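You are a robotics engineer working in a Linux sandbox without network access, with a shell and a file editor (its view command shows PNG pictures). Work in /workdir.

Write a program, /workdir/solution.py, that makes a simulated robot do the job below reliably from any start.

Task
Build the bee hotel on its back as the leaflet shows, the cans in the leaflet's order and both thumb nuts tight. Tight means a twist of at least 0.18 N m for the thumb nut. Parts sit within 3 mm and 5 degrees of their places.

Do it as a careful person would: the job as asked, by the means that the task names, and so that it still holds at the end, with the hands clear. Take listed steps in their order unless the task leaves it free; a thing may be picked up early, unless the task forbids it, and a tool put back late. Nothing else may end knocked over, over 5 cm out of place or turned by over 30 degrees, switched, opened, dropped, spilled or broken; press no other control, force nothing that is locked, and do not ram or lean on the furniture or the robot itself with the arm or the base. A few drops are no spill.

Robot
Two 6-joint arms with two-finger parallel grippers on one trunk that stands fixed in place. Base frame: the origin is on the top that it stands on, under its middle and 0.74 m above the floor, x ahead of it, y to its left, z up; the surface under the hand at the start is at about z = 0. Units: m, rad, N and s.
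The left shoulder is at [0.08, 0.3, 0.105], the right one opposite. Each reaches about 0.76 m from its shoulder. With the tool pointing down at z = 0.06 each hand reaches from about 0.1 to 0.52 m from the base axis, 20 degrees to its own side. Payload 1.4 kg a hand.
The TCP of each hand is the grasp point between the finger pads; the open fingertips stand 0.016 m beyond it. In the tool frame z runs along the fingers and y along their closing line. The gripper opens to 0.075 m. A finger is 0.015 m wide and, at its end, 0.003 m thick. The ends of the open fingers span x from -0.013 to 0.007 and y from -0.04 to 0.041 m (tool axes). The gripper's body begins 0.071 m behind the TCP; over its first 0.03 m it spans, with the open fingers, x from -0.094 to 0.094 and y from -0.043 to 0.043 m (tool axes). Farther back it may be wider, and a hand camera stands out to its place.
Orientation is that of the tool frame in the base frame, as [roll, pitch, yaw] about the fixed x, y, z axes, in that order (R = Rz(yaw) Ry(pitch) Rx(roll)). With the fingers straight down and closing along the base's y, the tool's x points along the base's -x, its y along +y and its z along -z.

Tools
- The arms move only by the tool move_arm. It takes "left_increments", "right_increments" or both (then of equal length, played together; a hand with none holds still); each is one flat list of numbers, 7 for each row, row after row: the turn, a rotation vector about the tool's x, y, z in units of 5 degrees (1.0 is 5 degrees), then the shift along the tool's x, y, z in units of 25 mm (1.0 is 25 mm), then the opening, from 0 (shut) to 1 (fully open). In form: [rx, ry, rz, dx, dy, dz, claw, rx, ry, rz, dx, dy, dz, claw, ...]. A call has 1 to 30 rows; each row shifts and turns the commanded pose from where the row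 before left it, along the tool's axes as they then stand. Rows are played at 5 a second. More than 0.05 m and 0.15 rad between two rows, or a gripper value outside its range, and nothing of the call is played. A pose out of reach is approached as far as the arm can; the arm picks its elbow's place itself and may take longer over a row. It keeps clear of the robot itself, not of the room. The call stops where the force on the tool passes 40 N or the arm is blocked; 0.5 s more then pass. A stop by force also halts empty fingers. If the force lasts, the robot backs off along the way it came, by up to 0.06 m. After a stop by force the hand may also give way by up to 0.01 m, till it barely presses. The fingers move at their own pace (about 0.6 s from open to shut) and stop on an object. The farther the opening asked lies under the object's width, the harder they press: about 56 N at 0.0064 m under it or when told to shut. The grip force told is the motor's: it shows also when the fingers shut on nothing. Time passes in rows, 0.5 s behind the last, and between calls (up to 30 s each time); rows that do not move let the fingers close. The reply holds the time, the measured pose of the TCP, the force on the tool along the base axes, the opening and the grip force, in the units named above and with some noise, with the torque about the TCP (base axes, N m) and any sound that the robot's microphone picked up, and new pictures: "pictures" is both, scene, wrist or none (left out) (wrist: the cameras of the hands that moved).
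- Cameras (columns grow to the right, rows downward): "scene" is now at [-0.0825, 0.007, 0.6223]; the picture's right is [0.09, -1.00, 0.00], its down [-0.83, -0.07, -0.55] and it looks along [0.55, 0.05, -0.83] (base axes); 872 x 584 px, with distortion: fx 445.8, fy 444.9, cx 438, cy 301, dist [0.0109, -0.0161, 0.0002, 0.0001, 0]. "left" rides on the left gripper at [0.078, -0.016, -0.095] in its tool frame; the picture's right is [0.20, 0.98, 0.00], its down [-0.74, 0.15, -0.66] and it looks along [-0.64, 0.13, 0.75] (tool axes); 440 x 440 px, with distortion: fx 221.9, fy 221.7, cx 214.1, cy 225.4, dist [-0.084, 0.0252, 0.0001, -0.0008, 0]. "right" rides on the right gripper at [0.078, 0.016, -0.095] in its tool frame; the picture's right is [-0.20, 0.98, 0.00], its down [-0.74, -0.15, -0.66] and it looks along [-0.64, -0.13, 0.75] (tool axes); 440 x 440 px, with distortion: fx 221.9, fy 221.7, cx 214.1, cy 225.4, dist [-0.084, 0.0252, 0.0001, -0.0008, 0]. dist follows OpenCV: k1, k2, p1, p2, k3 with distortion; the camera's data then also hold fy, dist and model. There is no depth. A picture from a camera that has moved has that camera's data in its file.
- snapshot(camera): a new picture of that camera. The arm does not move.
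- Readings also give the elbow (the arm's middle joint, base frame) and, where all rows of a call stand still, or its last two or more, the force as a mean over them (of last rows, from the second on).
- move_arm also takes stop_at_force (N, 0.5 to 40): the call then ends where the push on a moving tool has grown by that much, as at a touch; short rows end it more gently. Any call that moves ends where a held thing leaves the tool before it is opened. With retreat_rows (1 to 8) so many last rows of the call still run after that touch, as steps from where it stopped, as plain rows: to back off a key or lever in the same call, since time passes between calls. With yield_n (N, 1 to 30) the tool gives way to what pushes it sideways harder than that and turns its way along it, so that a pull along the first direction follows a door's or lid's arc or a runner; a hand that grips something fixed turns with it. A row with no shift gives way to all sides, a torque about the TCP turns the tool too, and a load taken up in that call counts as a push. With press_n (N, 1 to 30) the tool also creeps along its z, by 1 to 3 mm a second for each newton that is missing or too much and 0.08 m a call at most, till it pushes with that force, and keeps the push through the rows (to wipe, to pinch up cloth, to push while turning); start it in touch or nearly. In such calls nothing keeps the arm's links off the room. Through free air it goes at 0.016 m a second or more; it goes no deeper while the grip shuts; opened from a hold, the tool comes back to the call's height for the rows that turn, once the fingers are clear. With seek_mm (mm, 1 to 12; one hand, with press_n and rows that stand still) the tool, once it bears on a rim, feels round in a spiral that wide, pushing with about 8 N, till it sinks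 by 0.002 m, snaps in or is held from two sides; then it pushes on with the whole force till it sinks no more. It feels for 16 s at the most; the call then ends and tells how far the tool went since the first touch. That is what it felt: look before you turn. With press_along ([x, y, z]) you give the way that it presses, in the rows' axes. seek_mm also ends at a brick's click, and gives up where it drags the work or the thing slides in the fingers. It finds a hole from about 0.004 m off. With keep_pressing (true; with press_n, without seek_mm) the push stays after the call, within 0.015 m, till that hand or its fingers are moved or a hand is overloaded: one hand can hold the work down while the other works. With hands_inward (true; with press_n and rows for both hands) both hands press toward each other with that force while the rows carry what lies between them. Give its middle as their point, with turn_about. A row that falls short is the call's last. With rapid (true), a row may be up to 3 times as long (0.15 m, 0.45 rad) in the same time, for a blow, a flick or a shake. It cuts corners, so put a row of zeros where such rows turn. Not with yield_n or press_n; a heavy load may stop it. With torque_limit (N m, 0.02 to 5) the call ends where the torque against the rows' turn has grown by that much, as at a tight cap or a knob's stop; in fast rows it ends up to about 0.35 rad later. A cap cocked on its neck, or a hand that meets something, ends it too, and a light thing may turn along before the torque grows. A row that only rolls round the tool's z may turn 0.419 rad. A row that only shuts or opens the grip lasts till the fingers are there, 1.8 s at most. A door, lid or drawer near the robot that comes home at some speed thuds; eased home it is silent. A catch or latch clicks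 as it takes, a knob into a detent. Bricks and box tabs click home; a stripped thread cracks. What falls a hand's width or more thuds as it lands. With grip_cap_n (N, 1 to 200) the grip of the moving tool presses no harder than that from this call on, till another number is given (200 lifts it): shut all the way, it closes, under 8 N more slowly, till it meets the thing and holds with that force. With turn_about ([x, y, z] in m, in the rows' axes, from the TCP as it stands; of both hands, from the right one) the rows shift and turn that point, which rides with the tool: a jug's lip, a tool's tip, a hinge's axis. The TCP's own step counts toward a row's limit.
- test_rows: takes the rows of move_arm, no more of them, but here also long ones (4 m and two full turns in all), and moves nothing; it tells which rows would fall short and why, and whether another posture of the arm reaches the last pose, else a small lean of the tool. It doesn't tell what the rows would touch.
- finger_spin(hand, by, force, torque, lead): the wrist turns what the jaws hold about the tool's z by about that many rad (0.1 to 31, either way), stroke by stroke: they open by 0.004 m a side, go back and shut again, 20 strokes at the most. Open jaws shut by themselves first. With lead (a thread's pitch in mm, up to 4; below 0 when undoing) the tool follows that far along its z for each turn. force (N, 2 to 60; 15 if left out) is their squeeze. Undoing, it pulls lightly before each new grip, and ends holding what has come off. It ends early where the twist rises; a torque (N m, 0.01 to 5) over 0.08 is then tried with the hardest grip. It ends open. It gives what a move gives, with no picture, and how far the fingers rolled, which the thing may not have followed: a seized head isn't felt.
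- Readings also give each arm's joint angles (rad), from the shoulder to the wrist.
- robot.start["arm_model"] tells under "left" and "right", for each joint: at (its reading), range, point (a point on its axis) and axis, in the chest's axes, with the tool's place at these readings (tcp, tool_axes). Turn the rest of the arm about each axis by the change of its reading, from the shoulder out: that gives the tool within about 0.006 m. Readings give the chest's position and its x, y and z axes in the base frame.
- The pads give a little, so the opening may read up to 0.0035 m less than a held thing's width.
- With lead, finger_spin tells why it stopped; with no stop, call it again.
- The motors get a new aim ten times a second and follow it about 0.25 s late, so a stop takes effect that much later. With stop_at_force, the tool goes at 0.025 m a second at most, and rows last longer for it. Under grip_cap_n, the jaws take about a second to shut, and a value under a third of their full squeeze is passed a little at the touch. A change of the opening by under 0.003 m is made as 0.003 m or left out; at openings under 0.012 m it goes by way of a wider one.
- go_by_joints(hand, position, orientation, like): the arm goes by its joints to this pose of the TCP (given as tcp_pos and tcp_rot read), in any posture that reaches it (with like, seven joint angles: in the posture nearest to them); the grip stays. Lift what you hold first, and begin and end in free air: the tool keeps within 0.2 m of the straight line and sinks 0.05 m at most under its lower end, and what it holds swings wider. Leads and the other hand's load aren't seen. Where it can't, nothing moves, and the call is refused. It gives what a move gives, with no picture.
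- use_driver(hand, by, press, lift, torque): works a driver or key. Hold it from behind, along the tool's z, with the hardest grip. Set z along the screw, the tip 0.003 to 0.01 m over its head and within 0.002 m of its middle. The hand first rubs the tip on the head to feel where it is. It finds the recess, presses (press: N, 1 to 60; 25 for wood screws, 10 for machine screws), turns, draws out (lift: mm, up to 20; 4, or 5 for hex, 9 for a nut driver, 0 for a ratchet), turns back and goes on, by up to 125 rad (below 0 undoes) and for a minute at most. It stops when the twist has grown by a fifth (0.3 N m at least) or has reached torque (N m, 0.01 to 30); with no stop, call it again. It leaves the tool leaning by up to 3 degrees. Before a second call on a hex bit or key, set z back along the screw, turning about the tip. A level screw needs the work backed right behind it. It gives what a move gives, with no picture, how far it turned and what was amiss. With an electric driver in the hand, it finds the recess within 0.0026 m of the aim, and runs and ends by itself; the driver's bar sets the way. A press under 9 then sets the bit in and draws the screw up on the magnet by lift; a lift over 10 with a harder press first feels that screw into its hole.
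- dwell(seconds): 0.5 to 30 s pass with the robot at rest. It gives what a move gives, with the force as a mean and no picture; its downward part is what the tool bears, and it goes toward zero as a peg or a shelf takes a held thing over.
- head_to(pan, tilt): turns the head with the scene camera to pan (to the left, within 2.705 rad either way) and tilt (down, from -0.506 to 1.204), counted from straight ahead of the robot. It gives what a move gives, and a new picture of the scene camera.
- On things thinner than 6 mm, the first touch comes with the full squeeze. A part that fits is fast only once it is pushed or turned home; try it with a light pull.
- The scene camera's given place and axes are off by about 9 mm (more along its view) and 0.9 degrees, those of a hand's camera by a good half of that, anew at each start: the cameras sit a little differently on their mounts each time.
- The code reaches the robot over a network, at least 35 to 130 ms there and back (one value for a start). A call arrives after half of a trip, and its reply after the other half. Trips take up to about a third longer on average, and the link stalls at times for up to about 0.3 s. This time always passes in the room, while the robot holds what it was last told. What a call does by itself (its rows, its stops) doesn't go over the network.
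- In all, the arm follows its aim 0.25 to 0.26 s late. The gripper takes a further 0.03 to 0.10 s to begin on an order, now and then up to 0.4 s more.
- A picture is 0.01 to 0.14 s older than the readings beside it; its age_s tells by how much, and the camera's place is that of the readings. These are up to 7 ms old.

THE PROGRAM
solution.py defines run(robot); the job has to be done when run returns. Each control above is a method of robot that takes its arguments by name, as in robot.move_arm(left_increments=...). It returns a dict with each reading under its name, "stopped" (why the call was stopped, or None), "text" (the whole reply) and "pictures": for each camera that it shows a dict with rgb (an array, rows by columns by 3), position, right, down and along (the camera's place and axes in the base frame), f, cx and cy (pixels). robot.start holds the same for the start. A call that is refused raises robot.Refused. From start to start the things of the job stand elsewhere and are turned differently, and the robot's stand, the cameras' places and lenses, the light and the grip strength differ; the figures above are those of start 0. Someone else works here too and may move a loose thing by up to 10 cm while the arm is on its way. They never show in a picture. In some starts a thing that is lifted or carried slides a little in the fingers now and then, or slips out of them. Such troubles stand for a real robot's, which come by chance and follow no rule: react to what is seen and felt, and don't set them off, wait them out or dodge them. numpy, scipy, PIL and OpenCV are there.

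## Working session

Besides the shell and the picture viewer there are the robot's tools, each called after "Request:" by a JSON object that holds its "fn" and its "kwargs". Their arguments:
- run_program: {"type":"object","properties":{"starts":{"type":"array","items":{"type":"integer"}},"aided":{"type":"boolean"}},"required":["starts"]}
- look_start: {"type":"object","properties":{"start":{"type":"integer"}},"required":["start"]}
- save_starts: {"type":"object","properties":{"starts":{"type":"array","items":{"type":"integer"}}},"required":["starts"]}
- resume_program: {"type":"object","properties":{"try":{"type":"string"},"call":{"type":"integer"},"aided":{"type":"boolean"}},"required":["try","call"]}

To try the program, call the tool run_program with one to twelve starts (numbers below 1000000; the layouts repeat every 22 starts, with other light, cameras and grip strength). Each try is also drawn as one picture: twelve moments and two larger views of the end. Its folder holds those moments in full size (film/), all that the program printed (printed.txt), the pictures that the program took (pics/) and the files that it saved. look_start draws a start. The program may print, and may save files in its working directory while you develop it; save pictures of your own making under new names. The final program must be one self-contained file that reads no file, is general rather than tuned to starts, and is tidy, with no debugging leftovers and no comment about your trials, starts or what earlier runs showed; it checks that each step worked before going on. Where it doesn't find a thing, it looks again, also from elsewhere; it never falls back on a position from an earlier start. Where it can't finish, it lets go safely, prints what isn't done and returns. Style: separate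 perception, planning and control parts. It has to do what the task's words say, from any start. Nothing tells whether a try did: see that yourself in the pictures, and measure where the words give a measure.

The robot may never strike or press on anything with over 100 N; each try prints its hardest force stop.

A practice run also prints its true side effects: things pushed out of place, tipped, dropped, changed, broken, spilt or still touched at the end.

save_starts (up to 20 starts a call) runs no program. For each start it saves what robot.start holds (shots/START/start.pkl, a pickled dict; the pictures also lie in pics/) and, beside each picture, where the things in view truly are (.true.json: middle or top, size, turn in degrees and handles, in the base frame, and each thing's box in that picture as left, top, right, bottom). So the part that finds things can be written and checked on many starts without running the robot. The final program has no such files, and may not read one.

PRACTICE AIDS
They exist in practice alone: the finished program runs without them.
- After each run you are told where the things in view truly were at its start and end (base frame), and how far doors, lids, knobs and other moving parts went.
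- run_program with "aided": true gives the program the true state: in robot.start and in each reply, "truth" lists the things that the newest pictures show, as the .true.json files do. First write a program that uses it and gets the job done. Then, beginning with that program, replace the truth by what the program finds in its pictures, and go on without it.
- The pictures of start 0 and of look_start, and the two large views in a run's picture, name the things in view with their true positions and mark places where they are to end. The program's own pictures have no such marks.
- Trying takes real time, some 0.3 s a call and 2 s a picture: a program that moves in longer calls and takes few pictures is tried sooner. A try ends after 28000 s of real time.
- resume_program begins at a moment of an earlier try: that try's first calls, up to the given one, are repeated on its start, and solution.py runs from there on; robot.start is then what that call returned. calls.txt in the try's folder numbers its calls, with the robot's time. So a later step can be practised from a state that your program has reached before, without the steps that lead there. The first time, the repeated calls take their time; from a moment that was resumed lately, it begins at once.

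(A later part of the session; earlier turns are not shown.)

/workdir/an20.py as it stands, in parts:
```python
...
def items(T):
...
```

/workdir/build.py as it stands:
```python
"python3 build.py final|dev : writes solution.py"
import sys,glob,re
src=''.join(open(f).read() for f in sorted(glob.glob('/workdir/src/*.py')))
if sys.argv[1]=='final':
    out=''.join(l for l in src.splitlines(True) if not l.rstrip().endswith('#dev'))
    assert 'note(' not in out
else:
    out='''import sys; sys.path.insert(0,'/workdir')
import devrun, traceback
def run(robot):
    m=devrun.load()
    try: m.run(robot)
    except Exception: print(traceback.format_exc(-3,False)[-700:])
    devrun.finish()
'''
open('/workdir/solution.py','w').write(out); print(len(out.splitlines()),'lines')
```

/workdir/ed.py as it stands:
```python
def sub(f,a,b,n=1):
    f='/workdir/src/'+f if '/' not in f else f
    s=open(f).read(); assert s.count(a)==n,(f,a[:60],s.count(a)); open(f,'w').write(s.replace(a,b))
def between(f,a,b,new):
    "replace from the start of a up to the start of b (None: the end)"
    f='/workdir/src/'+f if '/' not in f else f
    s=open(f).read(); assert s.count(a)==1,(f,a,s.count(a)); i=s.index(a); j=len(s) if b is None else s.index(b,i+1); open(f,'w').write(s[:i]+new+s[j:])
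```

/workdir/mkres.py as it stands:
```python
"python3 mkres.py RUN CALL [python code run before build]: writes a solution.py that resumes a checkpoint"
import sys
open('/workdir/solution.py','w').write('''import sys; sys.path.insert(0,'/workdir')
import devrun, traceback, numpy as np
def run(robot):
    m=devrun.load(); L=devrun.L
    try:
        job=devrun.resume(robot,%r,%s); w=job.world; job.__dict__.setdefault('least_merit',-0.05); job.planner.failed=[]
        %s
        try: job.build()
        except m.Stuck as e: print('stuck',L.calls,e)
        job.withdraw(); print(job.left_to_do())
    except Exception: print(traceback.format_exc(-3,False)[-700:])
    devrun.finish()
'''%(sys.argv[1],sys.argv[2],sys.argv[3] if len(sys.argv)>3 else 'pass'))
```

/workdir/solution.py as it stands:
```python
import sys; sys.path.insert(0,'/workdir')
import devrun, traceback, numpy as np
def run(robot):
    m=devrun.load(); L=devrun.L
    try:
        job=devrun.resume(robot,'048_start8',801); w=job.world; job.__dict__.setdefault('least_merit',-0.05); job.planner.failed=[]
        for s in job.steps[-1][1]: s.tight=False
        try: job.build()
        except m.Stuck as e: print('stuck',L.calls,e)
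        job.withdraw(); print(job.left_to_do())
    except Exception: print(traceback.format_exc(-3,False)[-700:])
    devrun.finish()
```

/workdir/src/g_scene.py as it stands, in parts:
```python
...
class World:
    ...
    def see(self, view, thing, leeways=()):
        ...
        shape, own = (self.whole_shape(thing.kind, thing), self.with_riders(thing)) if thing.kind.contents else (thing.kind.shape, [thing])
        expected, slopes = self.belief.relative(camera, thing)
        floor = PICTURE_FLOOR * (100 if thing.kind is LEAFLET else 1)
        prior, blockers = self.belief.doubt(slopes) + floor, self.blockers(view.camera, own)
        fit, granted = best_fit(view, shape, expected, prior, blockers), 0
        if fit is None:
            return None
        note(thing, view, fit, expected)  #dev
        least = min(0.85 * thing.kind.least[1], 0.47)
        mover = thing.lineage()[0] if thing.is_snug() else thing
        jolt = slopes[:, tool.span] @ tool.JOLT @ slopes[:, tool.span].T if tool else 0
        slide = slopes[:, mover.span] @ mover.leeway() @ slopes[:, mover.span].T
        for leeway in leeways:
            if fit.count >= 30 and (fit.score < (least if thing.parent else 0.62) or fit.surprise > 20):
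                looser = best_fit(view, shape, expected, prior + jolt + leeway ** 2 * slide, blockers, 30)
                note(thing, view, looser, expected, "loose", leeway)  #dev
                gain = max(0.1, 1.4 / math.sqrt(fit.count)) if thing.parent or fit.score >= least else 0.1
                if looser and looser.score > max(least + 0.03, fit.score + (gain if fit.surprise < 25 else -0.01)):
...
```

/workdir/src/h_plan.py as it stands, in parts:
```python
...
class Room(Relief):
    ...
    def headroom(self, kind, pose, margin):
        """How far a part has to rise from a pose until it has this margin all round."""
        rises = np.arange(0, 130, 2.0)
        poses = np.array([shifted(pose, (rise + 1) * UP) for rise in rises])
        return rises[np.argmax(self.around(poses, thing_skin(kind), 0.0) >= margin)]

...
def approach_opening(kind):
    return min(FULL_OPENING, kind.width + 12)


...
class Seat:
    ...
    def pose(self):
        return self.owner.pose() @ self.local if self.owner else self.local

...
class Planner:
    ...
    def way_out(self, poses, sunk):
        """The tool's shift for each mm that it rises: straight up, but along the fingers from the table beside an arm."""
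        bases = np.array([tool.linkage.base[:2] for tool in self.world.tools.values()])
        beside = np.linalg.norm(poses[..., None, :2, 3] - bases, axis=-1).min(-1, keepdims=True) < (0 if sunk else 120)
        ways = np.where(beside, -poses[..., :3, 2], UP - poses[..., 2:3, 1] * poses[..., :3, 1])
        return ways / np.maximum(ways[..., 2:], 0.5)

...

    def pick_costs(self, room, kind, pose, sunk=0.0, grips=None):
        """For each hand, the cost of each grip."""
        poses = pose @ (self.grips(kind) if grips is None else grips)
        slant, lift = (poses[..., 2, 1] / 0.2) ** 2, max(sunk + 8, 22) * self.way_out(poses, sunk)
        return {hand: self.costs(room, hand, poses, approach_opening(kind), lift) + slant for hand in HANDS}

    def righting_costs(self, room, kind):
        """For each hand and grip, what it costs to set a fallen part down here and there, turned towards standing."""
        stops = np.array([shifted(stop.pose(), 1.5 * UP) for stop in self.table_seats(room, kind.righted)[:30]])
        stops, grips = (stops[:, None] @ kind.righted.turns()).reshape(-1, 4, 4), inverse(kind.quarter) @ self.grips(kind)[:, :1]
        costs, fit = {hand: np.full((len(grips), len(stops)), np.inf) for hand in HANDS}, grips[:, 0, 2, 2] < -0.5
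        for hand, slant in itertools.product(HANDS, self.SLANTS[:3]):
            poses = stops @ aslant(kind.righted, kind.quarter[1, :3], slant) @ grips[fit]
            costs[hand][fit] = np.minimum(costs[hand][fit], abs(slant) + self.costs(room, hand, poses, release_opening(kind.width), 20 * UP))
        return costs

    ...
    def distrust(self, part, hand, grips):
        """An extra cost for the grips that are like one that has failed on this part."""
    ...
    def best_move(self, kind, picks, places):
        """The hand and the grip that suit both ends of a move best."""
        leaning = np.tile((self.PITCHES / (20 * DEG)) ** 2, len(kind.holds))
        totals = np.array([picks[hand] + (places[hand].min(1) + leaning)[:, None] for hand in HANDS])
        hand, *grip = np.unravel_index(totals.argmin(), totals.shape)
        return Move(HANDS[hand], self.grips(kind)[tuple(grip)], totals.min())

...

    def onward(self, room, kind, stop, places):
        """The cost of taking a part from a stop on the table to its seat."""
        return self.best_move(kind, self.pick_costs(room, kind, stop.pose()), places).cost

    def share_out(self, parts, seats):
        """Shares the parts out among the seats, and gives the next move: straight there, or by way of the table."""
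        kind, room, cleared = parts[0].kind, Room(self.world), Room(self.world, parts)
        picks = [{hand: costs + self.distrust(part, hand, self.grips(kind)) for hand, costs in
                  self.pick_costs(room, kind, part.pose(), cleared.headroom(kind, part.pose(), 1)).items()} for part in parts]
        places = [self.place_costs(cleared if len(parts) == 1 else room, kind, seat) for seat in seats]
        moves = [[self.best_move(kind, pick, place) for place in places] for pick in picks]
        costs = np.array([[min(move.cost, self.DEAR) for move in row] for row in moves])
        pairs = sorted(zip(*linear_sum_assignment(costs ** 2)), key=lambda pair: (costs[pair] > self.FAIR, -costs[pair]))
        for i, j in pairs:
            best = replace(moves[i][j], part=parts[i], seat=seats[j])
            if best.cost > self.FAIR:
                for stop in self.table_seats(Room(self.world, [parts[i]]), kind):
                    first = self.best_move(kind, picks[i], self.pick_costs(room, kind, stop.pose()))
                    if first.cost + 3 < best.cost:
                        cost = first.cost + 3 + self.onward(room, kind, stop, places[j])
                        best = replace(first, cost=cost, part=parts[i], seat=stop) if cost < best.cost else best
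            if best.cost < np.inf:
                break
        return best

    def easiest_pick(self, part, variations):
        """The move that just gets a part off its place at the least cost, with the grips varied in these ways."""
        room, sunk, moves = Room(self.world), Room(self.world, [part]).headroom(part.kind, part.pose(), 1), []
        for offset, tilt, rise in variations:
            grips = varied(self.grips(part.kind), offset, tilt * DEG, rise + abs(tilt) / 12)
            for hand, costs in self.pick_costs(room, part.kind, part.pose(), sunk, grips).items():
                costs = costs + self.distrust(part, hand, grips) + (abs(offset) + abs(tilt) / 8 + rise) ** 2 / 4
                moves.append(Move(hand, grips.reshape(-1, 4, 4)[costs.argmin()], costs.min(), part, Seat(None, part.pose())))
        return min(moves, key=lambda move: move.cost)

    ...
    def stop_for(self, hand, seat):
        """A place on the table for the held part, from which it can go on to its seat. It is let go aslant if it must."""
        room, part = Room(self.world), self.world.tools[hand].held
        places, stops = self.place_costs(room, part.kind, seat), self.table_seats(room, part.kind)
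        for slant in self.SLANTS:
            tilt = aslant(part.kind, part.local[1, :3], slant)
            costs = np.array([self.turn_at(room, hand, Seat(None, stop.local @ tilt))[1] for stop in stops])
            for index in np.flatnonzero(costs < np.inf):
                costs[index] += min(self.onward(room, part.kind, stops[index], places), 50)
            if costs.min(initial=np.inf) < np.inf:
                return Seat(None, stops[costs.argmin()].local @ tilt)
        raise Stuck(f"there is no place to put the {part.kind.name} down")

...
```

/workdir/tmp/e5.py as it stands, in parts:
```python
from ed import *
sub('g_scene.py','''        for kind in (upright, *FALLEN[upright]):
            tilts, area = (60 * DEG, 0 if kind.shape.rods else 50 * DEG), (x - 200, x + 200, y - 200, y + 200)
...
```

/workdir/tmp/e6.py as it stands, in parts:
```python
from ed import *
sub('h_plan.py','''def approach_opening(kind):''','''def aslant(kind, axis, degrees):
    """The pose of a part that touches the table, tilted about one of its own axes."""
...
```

View /workdir/tmp/a.png

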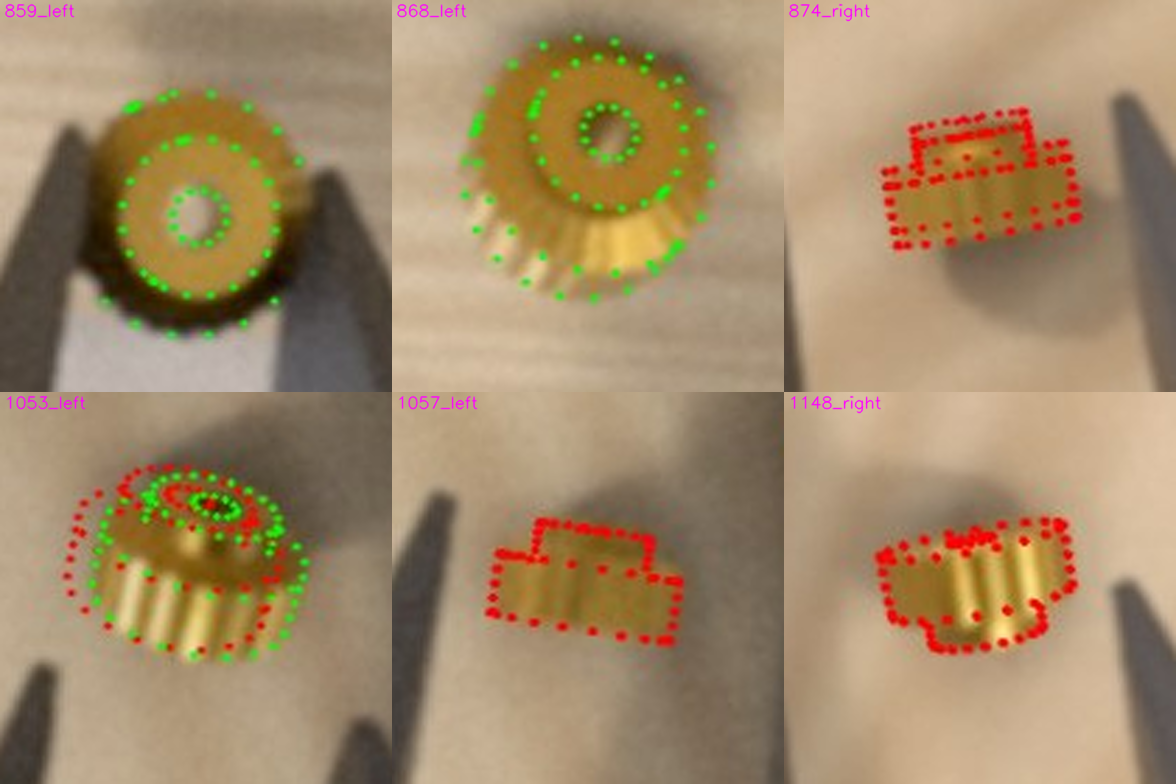

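```bash
cd /workdir && cat > tmp/e7.py <<'E'
from ed import *
sub('g_scene.py','''        least = min(0.85 * thing.kind.least[1], 0.47)
''','''        least = min(0.85 * thing.kind.least[1], 0.36 if thing.kind.righted else 0.47)
''')
between('h_plan.py','''    def onward(self, room, kind, stop, places):''','''    def share_out(''','''    def onward(self, room, part, stop, places):
        """The cost of taking a part from a stop on the table to its seat."""
        return self.best_move(part.kind, self.pick_costs(room, part, stop.pose()), places).cost

''')
between('h_plan.py','''    def pick_costs(''','''    def righting_costs(''','''    def pick_costs(self, room, part, pose, sunk=0.0, grips=None):
        """For each hand, the cost of each grip on a part at this pose."""
        grips = self.grips(part.kind) if grips is None else grips
        poses, opening = pose @ grips, approach_opening(part.kind)
        slant, lift = (poses[..., 2, 1] / 0.2) ** 2, max(sunk + 8, 22) * self.way_out(poses, sunk)
        return {hand: self.costs(room, hand, poses, opening, lift) + slant + self.distrust(part, hand, grips) for hand in HANDS}

''')
sub('h_plan.py','''        picks = [{hand: costs + self.distrust(part, hand, self.grips(kind)) for hand, costs in
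                  self.pick_costs(room, kind, part.pose(), cleared.headroom(kind, part.pose(), 1)).items()} for part in parts]
''','''        picks = [self.pick_costs(room, part, part.pose(), cleared.headroom(kind, part.pose(), 1)) for part in parts]
''')
sub('h_plan.py','''self.best_move(kind, picks[i], self.pick_costs(room, kind, stop.pose()))''','''self.best_move(kind, picks[i], self.pick_costs(room, parts[i], stop.pose()))''')
sub('h_plan.py','''self.onward(room, kind, stop, places[j])''','''self.onward(room, parts[i], stop, places[j])''')
sub('h_plan.py','''self.pick_costs(room, part.kind, part.pose(), sunk, grips).items():
                costs = costs + self.distrust(part, hand, grips) + (abs''','''self.pick_costs(room, part, part.pose(), sunk, grips).items():
                costs = costs + (abs''')
sub('h_plan.py','''self.onward(room, part.kind, stops[index], places)''','''self.onward(room, part, stops[index], places)''')
E
PYTHONPATH=. python3 tmp/e7.py; grep -n "pick_costs\|onward(" src/*.py off*.py | cut -c1-170
```

```text
src/h_plan.py:187:    def pick_costs(self, room, part, pose, sunk=0.0, grips=None):
src/h_plan.py:240:    def onward(self, room, part, stop, places):
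src/h_plan.py:242:        return self.best_move(part.kind, self.pick_costs(room, part, stop.pose()), places).cost
src/h_plan.py:247:        picks = [self.pick_costs(room, part, part.pose(), cleared.headroom(kind, part.pose(), 1)) for part in parts]
src/h_plan.py:256:                    first = self.best_move(kind, picks[i], self.pick_costs(room, parts[i], stop.pose()))
src/h_plan.py:258:                        cost = first.cost + 3 + self.onward(room, parts[i], stop, places[j])
src/h_plan.py:269:            for hand, costs in self.pick_costs(room, part, part.pose(), sunk, grips).items():
src/h_plan.py:313:                costs[index] += min(self.onward(room, part, stops[index], places), 50)
```

```bash
cd /workdir && ls runs/050_start8/cp | sort -n | head -6 | tr '\n' ' '; grep -E "^(86[7-9]) " runs/050_start8/calls.txt; grep -E "^ 86[89] " runs/050_start8/log.txt | tail -3 | cut -c1-60;  python3 mkres.py 050_start8 868 "job.PATIENCE=8"
```

```text
801.pkl 843.pkl 868.pkl 875.pkl 964.pkl 1009.pkl 867 1179.6 s move_arm
868 1179.7 s snapshot
869 1179.8 s snapshot
 869 1179.6    see scene leaflet 0.70 s1 n326 [0.13 0.04 -0.
 869 1179.6 plan thumb nut on its side right 14.83 direct
 869 1179.6 route left 1134.94 2 11
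```

Request:
{"fn": "resume_program", "kwargs": {"try": "050_start8", "call": 868}}

```text
start 8: the program ran to its end; ended at 1723 s after 283 calls; force stops 0; side effects: none; picture: runs/051_start8/film.png
truly, at the start (base frame, m): bee hotel frame middle [0.357, 0.326, 0.039], turned 86.0 degrees; divider board middle [0.425, 0.588, 0.031], turned -92.0 degrees; divider board middle [0.477, 0.586, 0.031], turned -92.0 degrees; cane block middle [0.331, 0.542, 0.031], turned 111.0 degrees; bamboo cane middle [0.255, 0.146, 0.042], turned -90.0 degrees; bamboo cane middle [0.297, 0.146, 0.042], turned -90.0 degrees; bamboo cane middle [0.255, 0.102, 0.042], turned -90.0 degrees; bamboo cane middle [0.297, 0.102, 0.042], turned -90.0 degrees; bamboo cane middle [0.255, 0.058, 0.042], turned -90.0 degrees; bamboo cane middle [0.297, 0.058, 0.042], turned -90.0 degrees; bamboo cane middle [0.255, 0.014, 0.042], turned -90.0 degrees; bamboo cane middle [0.297, 0.014, 0.042], turned -90.0 degrees; nesting can middle [0.336, 0.728, 0.036], turned 27.0 degrees; nesting can middle [0.124, 0.702, 0.036], turned -18.0 degrees; nesting can middle [0.078, 0.49, 0.036], turned 113.0 degrees; drilled log middle [0.371, 0.106, 0.027], turned -106.0 degrees
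truly, at the end (base frame, m): bee hotel frame middle [0.357, 0.327, 0.039], turned 87.0 degrees; divider board middle [0.345, 0.327, 0.033], turned -94.0 degrees; cane block middle [0.377, 0.325, 0.041], turned 86.0 degrees; bamboo cane middle [0.364, 0.347, 0.068], turned -49.0 degrees; bamboo cane middle [0.367, 0.389, 0.068], turned -64.0 degrees; bamboo cane middle [0.394, 0.387, 0.068], turned -34.0 degrees; bamboo cane middle [0.359, 0.263, 0.068], turned -49.0 degrees; bamboo cane middle [0.386, 0.261, 0.068], turned -34.0 degrees; bamboo cane middle [0.392, 0.345, 0.068], turned -34.0 degrees; bamboo cane middle [0.362, 0.305, 0.068], turned -34.0 degrees; bamboo cane middle [0.389, 0.304, 0.068], turned -34.0 degrees; nesting can middle [0.441, 0.265, 0.046], turned -29.0 degrees; nesting can middle [0.442, 0.321, 0.046], turned -36.0 degrees; nesting can middle [0.445, 0.376, 0.046], turned 65.0 degrees; drilled log middle [0.311, 0.329, 0.053], turned -39.0 degrees; drilled cork middle [0.319, 0.275, 0.049], turned -30.0 degrees
[]
calls 1151 clock 1723.1 real 1085 cpu 25
```

```bash
cd /workdir; python3 lg.py 051_start8 860 1200 -s | cut -c1-420; python3 lg.py 048_start20 690 830 -s | cut -c1-700; python3 lg.py 048_start3 760 1250 -s -q | cut -c1-330
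```

```text
869 thumb nut on its side right 14.83 D0.7 T[-4.5 -7.8 0.1 7.2 1.4 -0.3] 
897 thumb nut left 0.02 on -0.21 1.30 pull 0.20 0.64 TTT 
926 sweep left 0.00 180.00 6.0/04 5.6/06 5.2/00 4.7/04 4.3/05 3.8/06 3.2/03 2.7/02 2.2/04 1.7/00 1.2/02 0.8/04 0.3/05 23 32 32 45 41 50 done True 1.33 
1034 sweep left 0.00 180.00 5.5/05 5.4/06 5.2/04 4.8/02 4.4/03 4.0/05 3.6/01 3.2/06 2.7/03 2.2/05 1.7/03 1.2/11 0.7/09 19 24 26 27 35 39 38 43 49 done True 0.97
SETBACK dropped on purpose log (429.3 -5.8 91.7 y13.9 l3.7) SETBACK the log has slipped out adopt log on its side (504.1 36.7 0.0 y66.2 l0.0) merit 0.22 trace 5 side 0.74/0.45 (502.6 38.3 1.7 y67.9 l1.8) side 0.74/0.42 (503.1 41.1 2.7 y67.8 l1.7) side 0.76/0.42 (496.4 32.3 3.9 y56.8 l11.0) trace 5 log 0.49/0.44 (558.8 66.2 -4.9 y-0.2 l6.6) log 0.58/0.42 (474.6 52.0 12.8 y-32.7 l49.6) log 0.51/0.40 (549.5 49.2 -0.4 y0.3 l13.8) SETBACK a log is not to be found adopt log on its side (503.8 36.3 0.0 y65.2 l0.0) merit 0.14 trace 5 side 0.74/0.59 (505.2 37.5 -1.0 y66.4 l1.4) side 0.74/0.59 (504.9 37.7 -1.0 y66.4 l2.0) side 0.74/0.59 (505.4 37.5 -1.1 y66.5 l1.3) 
813 log on its side right 10.19
SETBACK dropped on purpose yellow can (306.2 387.6 80.6 y-79.1 l10.9) SETBACK the yellow can has slipped out adopt yellow can on its side (394.0 417.6 0.0 y8.6 l0.0) merit 0.34 trace 3 side 0.80/0.65 (391.2 409.3 11.8 y171.6 l26.4) side 0.83/0.65 (392.3 406.5 12.5 y-8.4 l27.7) side 0.84/0.64 (392.4 409.7 12.3 y-8.2 l27.2) 
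779 yellow can on its side left 10.87 relay D-0.6 T 
802 yellow can on its side left 10.87 relay SETBACK the yellow can on its side has moved trace 5 can 0.33/0.33 (-95.3 117.7 -3.1 y-0.1 l0.8) head 0.71/0.30 (130.3 -56.2 8.9 y-159.6 l38.2) can 0.30/0.27 (282.9 45.7 -22.9 y1.0 l9.6) SETBACK a yellow can is not to be found adopt yellow can on its side (112.0 -78.6 0.0 y60.2 l0.0) m
920 yellow can on its side left 11.22 relay D-0.5 T[-0.0 -0.0 0.6 -1.4 -3.8 -0.1] 
941 yellow can on its side left 6.29 D-0.9 T[0.0 -0.0 -0.3 5.8 0.7 1.3] 
1000 red can left 3.13 D0.6 TT cans 2.29 0.50 2.15 
1071 red can left 3.35 SETBACK dropped on purpose red can (285.4 55.3 163.4 y166.0 l12.6) SETBACK the red can has slipped out trace 5 can 0.64/0.73 (283.1 63.6 7.5 y24.4 l1.8) can 0.63/0.73 (283.1 63.5 7.5 y-4.3 l1.9) can 0.62/0.73 (283.1 63.6 7.5 y5.4 l1.9) 
1109 red can left 5.28 D-0.2 TT cans 1.92 4.72 0.46 
1147 yellow can left 11.94 D0.7 TT cans 3.06 1.57 0.47 
1183 blue can left 6.13 SETBACK dropped on purpose blue can (254.2 185.2 150.0 y-97.8 l5.8) SETBACK the blue can has slipped out trace 5 can 0.64/0.69 (283.3 162.7 7.9 y-0.4 l2.5) can 0.64/0.69 (283.3 162.6 7.9 y-0.5 l2.5) can 0.64/0.69 (283.3 162.7 7.8 y-0.7 l2.5) 
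1218 blue can left 15.14 D0.5
```

```bash
cd /workdir && cp -r src bak/src_ctx14b; grep -h " survey " runs/04[3-8]*/log.txt | cut -c13- | sort | uniq -c; python3 build.py final; python3 - <<'E'
import ast,re,collections
s=open('/workdir/solution.py').read(); t=ast.parse(s)
defs=[];uses=collections.Counter()
for n in ast.walk(t):
    if isinstance(n,(ast.FunctionDef,ast.ClassDef)): defs.append(n.name)
    elif isinstance(n,ast.Name): (defs.append(n.id) if isinstance(n.ctx,ast.Store) else uses.update([n.id]))
    elif isinstance(n,ast.Attribute): (defs.append(n.attr) if isinstance(n.ctx,ast.Store) else uses.update([n.attr]))
    elif isinstance(n,ast.alias): defs.append(n.asname or n.name)
print('unused',sorted({d for d in defs if not uses[d]}))
for f in ast.walk(t):
    if isinstance(f,ast.FunctionDef):
        st={n.id for n in ast.walk(f) if isinstance(n,ast.Name) and isinstance(n.ctx,ast.Store)}|{a.arg for a in f.args.args}
        ld={n.id for n in ast.walk(f) if isinstance(n,ast.Name) and isinstance(n.ctx,ast.Load)}
        if st-ld-{'_','self','cls'}: print(f.name,st-ld-{'_','self','cls'})
L=s.splitlines(); print(collections.Counter((len(l)-1)//5*5+5 for l in L if len(l)>115))
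E
```

```text
     28 survey ['blue', 'yellow', 'red'] []
2898 lines
unused ['_', 'head_angles']
commands_for {'reading'}
follow {'readings'}
pick {'seen'}
run_down {'torque'}
Counter({120: 43, 125: 34, 130: 18, 135: 6, 140: 2, 175: 1, 145: 1})
```

```bash
cd /workdir && awk 'length>120 && !/#dev$/ {print FILENAME":"FNR": "$0}' src/*.py | sed 's/^src\///'; ls runs/046_start48 runs/046_start48/film
```

```text
b_shape.py:44:         """The poses, each lowered till one of some points rests; and by how much its least supported side hangs free."""
b_things.py:20: CAN_DRAWINGS = ((75, 138, 18, 52), (130, 185, 106, 142))    # the areas of the leaflet that show the cans in their places
b_things.py:147:     shape.add_spots(on_leaflet([(y, 286) for y in range(-190, 40, 40)] + [(185, 30), (0, 30), (-185, 30)]), facing, "paper")
b_things.py:200:     return replace(kind, name=f"{kind.upright.name} {name}", shape=Shape().with_contents([(shape or kind.shape, quarter)]),
b_things.py:214:     lying = tipped(kind, "on its side", 0, math.pi * (2 if shape else 1), radius + min(radius - 1.5, 11), (end, 0, -end), shape)
b_things.py:226: BLOCK = Kind("block", block_shape(), math.pi, 1, (0.5, 0.66), width=56.2, depth=14, mass=0.25, holds=((0, 0, 90 * DEG),))
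b_things.py:228: CANS = {colour: Kind(f"{colour} can", can_shape(colour), 0, 1, (0.45, 0.58), width=52.4, depth=20, mass=0.06, roomy=True)
b_things.py:238: RACK = Kind("rack", box_shape(80, 180, 26, "grey"), math.pi, 1, (0.45, 0.55), tuple((CANE, hole) for hole in RACK_HOLES))
b_things.py:259: ARM_FEET = [Solid(np.vstack([at_height(rectangle(24, 96, y - 102, y + 102), 0), at_height(circle(36, 12, (60, y)), 70)]))
b_things.py:261: BODY_ZONES = [((44, 0, 0), (-172, 0, 500), 39), ((0, 0, 28), (0, 0, 30), 71),      # capsules that the robot keeps its hands out of
b_things.py:281:             Solid([(x, y, z) for y in (-40, 40) for x, z in ((58, -75), (94, -85), (100, -118), (-10, -135), (-10, -100))]))
b_things.py:286:     pairs = [(x, side * y, z) for x, y, z in ((-5, opening / 2 + 12, -7), (-43, opening / 2 + 26, -48), (-79, 50, -70), (-5, 50, -60))
b_things.py:307:         ball = np.vstack([at_height(circle(1, 8), 0), at_height(circle(0.65, 4), 0.9), at_height(circle(0.65, 4), -0.9)])
e_search.py:27:             self.depths[covered] = np.minimum(self.depths[covered], np.minimum(depths.max(1, initial=0), corners[:, 2].max()))
e_search.py:74:         trials = np.array([(*place, yaw) for place in places for yaw in np.arange(yaws[0], yaws[1] + 1e-6, yaw_pitch or 1)])
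e_search.py:91:     """By the colours in several views: the likeliest poses of a shape that rests on other things, tilted about y and x."""
e_search.py:94:     points, seeds = skin(shape.solids, max(5.0, size / 12)), dice.uniform((*area[::2], 0), (*area[1::2], 130), (200000, 3))
e_search.py:108:     trials = np.c_[places, dice.uniform(-math.pi, math.pi, len(places)), dice.uniform(-1, 1, (len(places), 2)) ** 3 * tilts]
e_search.py:115:         jitter = dice.normal(size=(60, 1, 5)) * np.r_[size / 10, size / 10, 0.25, 0.25 * np.array(tilts)] * 0.72 ** level
e_search.py:130:                 pose, doubt = inverse(search.to_camera) @ fit.pose, np.linalg.inv(np.linalg.inv(doubt) + 0.2 * fit.information)
e_search.py:131:     return fits and replace(fits[0], score=np.average([fit.score for fit in fits], weights=[fit.count for fit in fits])), pose
f_world.py:111:     JOLT = np.diag(np.r_[np.zeros(18), 0.1, 0.15, 0.15, 0.5, 0.3, 0.1, np.zeros(6)] * DEG) ** 2    # a rare jump in the drift
f_world.py:117:         self.span = belief.enrol(self, np.diag(np.r_[offsets, self.SAG * 0.4, self.PLAY * 0.6, self.DRIFT, self.SLACK] ** 2))
g_scene.py:49:         return isinstance(self.parent, Thing) and (bool(self.parent.kind.contents) or (self.fitted and not self.kind.roomy))
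g_scene.py:75:         trunk = Node(belief, None, pose_of(turn([0, -1.1 * DEG, 0]), -2.7 * UP), spread((0.4, 0.7, 0.01), (0.05, 0.05, 3)))
g_scene.py:81:         self.mounts = {hand: inverse(read_pose(start, hand)) @ View(hand, start["pictures"][hand]).read_pose for hand in HANDS}
g_scene.py:157:         self.belief.loosen(part.span, part.at_pinch(spread((1.2 + askew, 1.0, 2.0 if part.kind.period else 0.01), (0.6, 1.5, 0.4))))
g_scene.py:228:         shape, own = (self.whole_shape(thing.kind, thing), self.with_riders(thing)) if thing.kind.contents else (thing.kind.shape, [thing])
g_scene.py:259:         if len(forms) < 3 or not part.kind.shape.rods or part.kind.upright is NUT or self.shows_top(view, part) in (None, part.faces(self.cameras[view.camera].pose()[:3, 3])):
g_scene.py:269:         face = apply(pose, at_height([circle(share * kind.width / 2, 16) for share in (0.05, 0.15, 0.3, 0.45, 0.6)], height))
g_scene.py:282:         standing.sort(key=lambda thing: -thing.kind.shape.solids[0].radius * (thing.kind is not LEAFLET) - 999 * (thing.kind is FRAME))
g_scene.py:283:         return {thing: self.see(view, thing, (1, 3) if thing in closely else (1,) if overview or thing.kind is FRAME else ())
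g_scene.py:289:             riders = [(other.kind.shape, inverse(thing.pose()) @ other.pose()) for other in self.things if thing in other.lineage()[:-1]]
g_scene.py:299:             view.table_tint = self.tints[view.camera] = self.tints.get(view.camera) if tint is None else np.float32(tint)
g_scene.py:310:         lateral = spread((0.3, 1, 3), (10, 10, 2)) if kind is LEAFLET else spread((0.3, 0.3, 3 if kind.period else 0.01), (4, 4, 0.5))
g_scene.py:314:                 prior = lateral + self.belief.doubt(adjoint(inverse(expected)) @ slopes) * np.outer(*[[1, 1, 0, 0, 0, 1]] * 2)
g_scene.py:360:         return any(kind is sighting.kind and np.linalg.norm(place - sighting.pose[:3, 3]) < 15 for kind, place in self.mirages)
g_scene.py:375:         options = [(part.kind, part.pose())] + [(upright, holder.pose() @ pose_of(None, place)) for holder in self.things
h_plan.py:142:         """The tool's shift for each mm that it rises: straight up, but along the fingers from the table beside an arm."""
h_plan.py:171:         """For each posture, how far gripper and wrist stay from where the robot would stop them to spare its own body."""
h_plan.py:179:         gaps += [distance_to_segment(pivots[:, 3:], start, end).min(1) - radius - 45 for start, end, radius in BODY_ZONES]
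h_plan.py:192:         return {hand: self.costs(room, hand, poses, opening, lift) + slant + self.distrust(part, hand, grips) for hand in HANDS}
h_plan.py:197:         stops, grips = (stops[:, None] @ kind.righted.turns()).reshape(-1, 4, 4), inverse(kind.quarter) @ self.grips(kind)[:, :1]
h_plan.py:201:             costs[hand][fit] = np.minimum(costs[hand][fit], abs(slant) + self.costs(room, hand, poses, release_opening(kind.width), 20 * UP))
h_plan.py:251:         pairs = sorted(zip(*linear_sum_assignment(costs ** 2)), key=lambda pair: (costs[pair] > self.FAIR, -costs[pair]))
h_plan.py:271:                 moves.append(Move(hand, grips.reshape(-1, 4, 4)[costs.argmin()], costs.min(), part, Seat(None, part.pose())))
h_plan.py:295:         paths = np.array([shifted(starts @ pose_of(None, -FINGERTIP * UP), share * strokes) for share in np.linspace(0, 1, 9)])
h_plan.py:296:         on_part, beside = (np.array([ground.rested(poses, tips)[0][:, 2, 3] for poses in paths]) for ground in (relief, room))
h_plan.py:306:         """A place on the table for the held part, from which it can go on to its seat. It is let go aslant if it must."""
h_plan.py:345:         """Joints for a pose, leaned outwards about a point of the tool as little as the arm needs; None if that fails."""
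h_plan.py:364:         """For coming close to things on a straight move of the joints; infinite if it touches, other than on leaving."""
h_plan.py:415:         """Joints from which the hand's camera sees a point, with the wrist rolled, and if asked from right above; or None."""
h_plan.py:423:         kept = np.min([*room.for_hand(shifted(poses, -15 * UP), tool.opening), self.elbow_room(hand, joints, tool.opening)], 0)
i_control.py:66:             parts = math.ceil(max(1e-9, *np.linalg.norm(twist_between(self.command, pose).reshape(2, 3), axis=1) / (0.14, 45)))
i_control.py:95:                 path += [here + (posture - here) * (0.5 * share + 0.5 * share ** 2 * (3 - 2 * share)) for share in shares]
j_skills.py:93:             if not self.world.find_again(self.link.picture("scene"), thing, 200) and thing.kind.width and thing in self.world.things:
j_skills.py:281:         way = -self.arm.tool.pose()[:3, 2] if self.kind.height > 100 else UP       # back from a part that towers over the fingers
k_job.py:32:                     point = self.world.tools[hand].linkage.base + (reach * math.cos(heading), reach * math.sin(heading), 40)
k_job.py:50:             if leaflet and not self.colours and self.hands.visit(hand, apply(leaflet.pose(), on_leaflet(drawing[::2])), roll):
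k_job.py:82:             (CANE, [Seat(block, level_pose(*hole, BLOCK.height - BLOCK_HOLE_DEPTH), BLOCK_HOLE_DEPTH) for hole in BLOCK_HOLES]),
k_job.py:164:         """The cans may shift as they are let go, or as the next one goes in: those that stand off count as loose again."""
k_job.py:170:         for hand in itertools.islice((hand for hand, roll in options if self.hands.visit(hand, middle, roll, steep=True)), 2):
runs/046_start48:
all.py
calls.txt
cp
film
film.png
log.txt
ov
pics
printed.txt
record.pkl
solution.py

runs/046_start48/film:
00_0s.png
01_58s.png
02_95s.png
03_194s.png
04_332s.png
05_446s.png
06_510s.png
07_639s.png
08_792s.png
09_1039s.png
10_1156s.png
11_1282s.png
```

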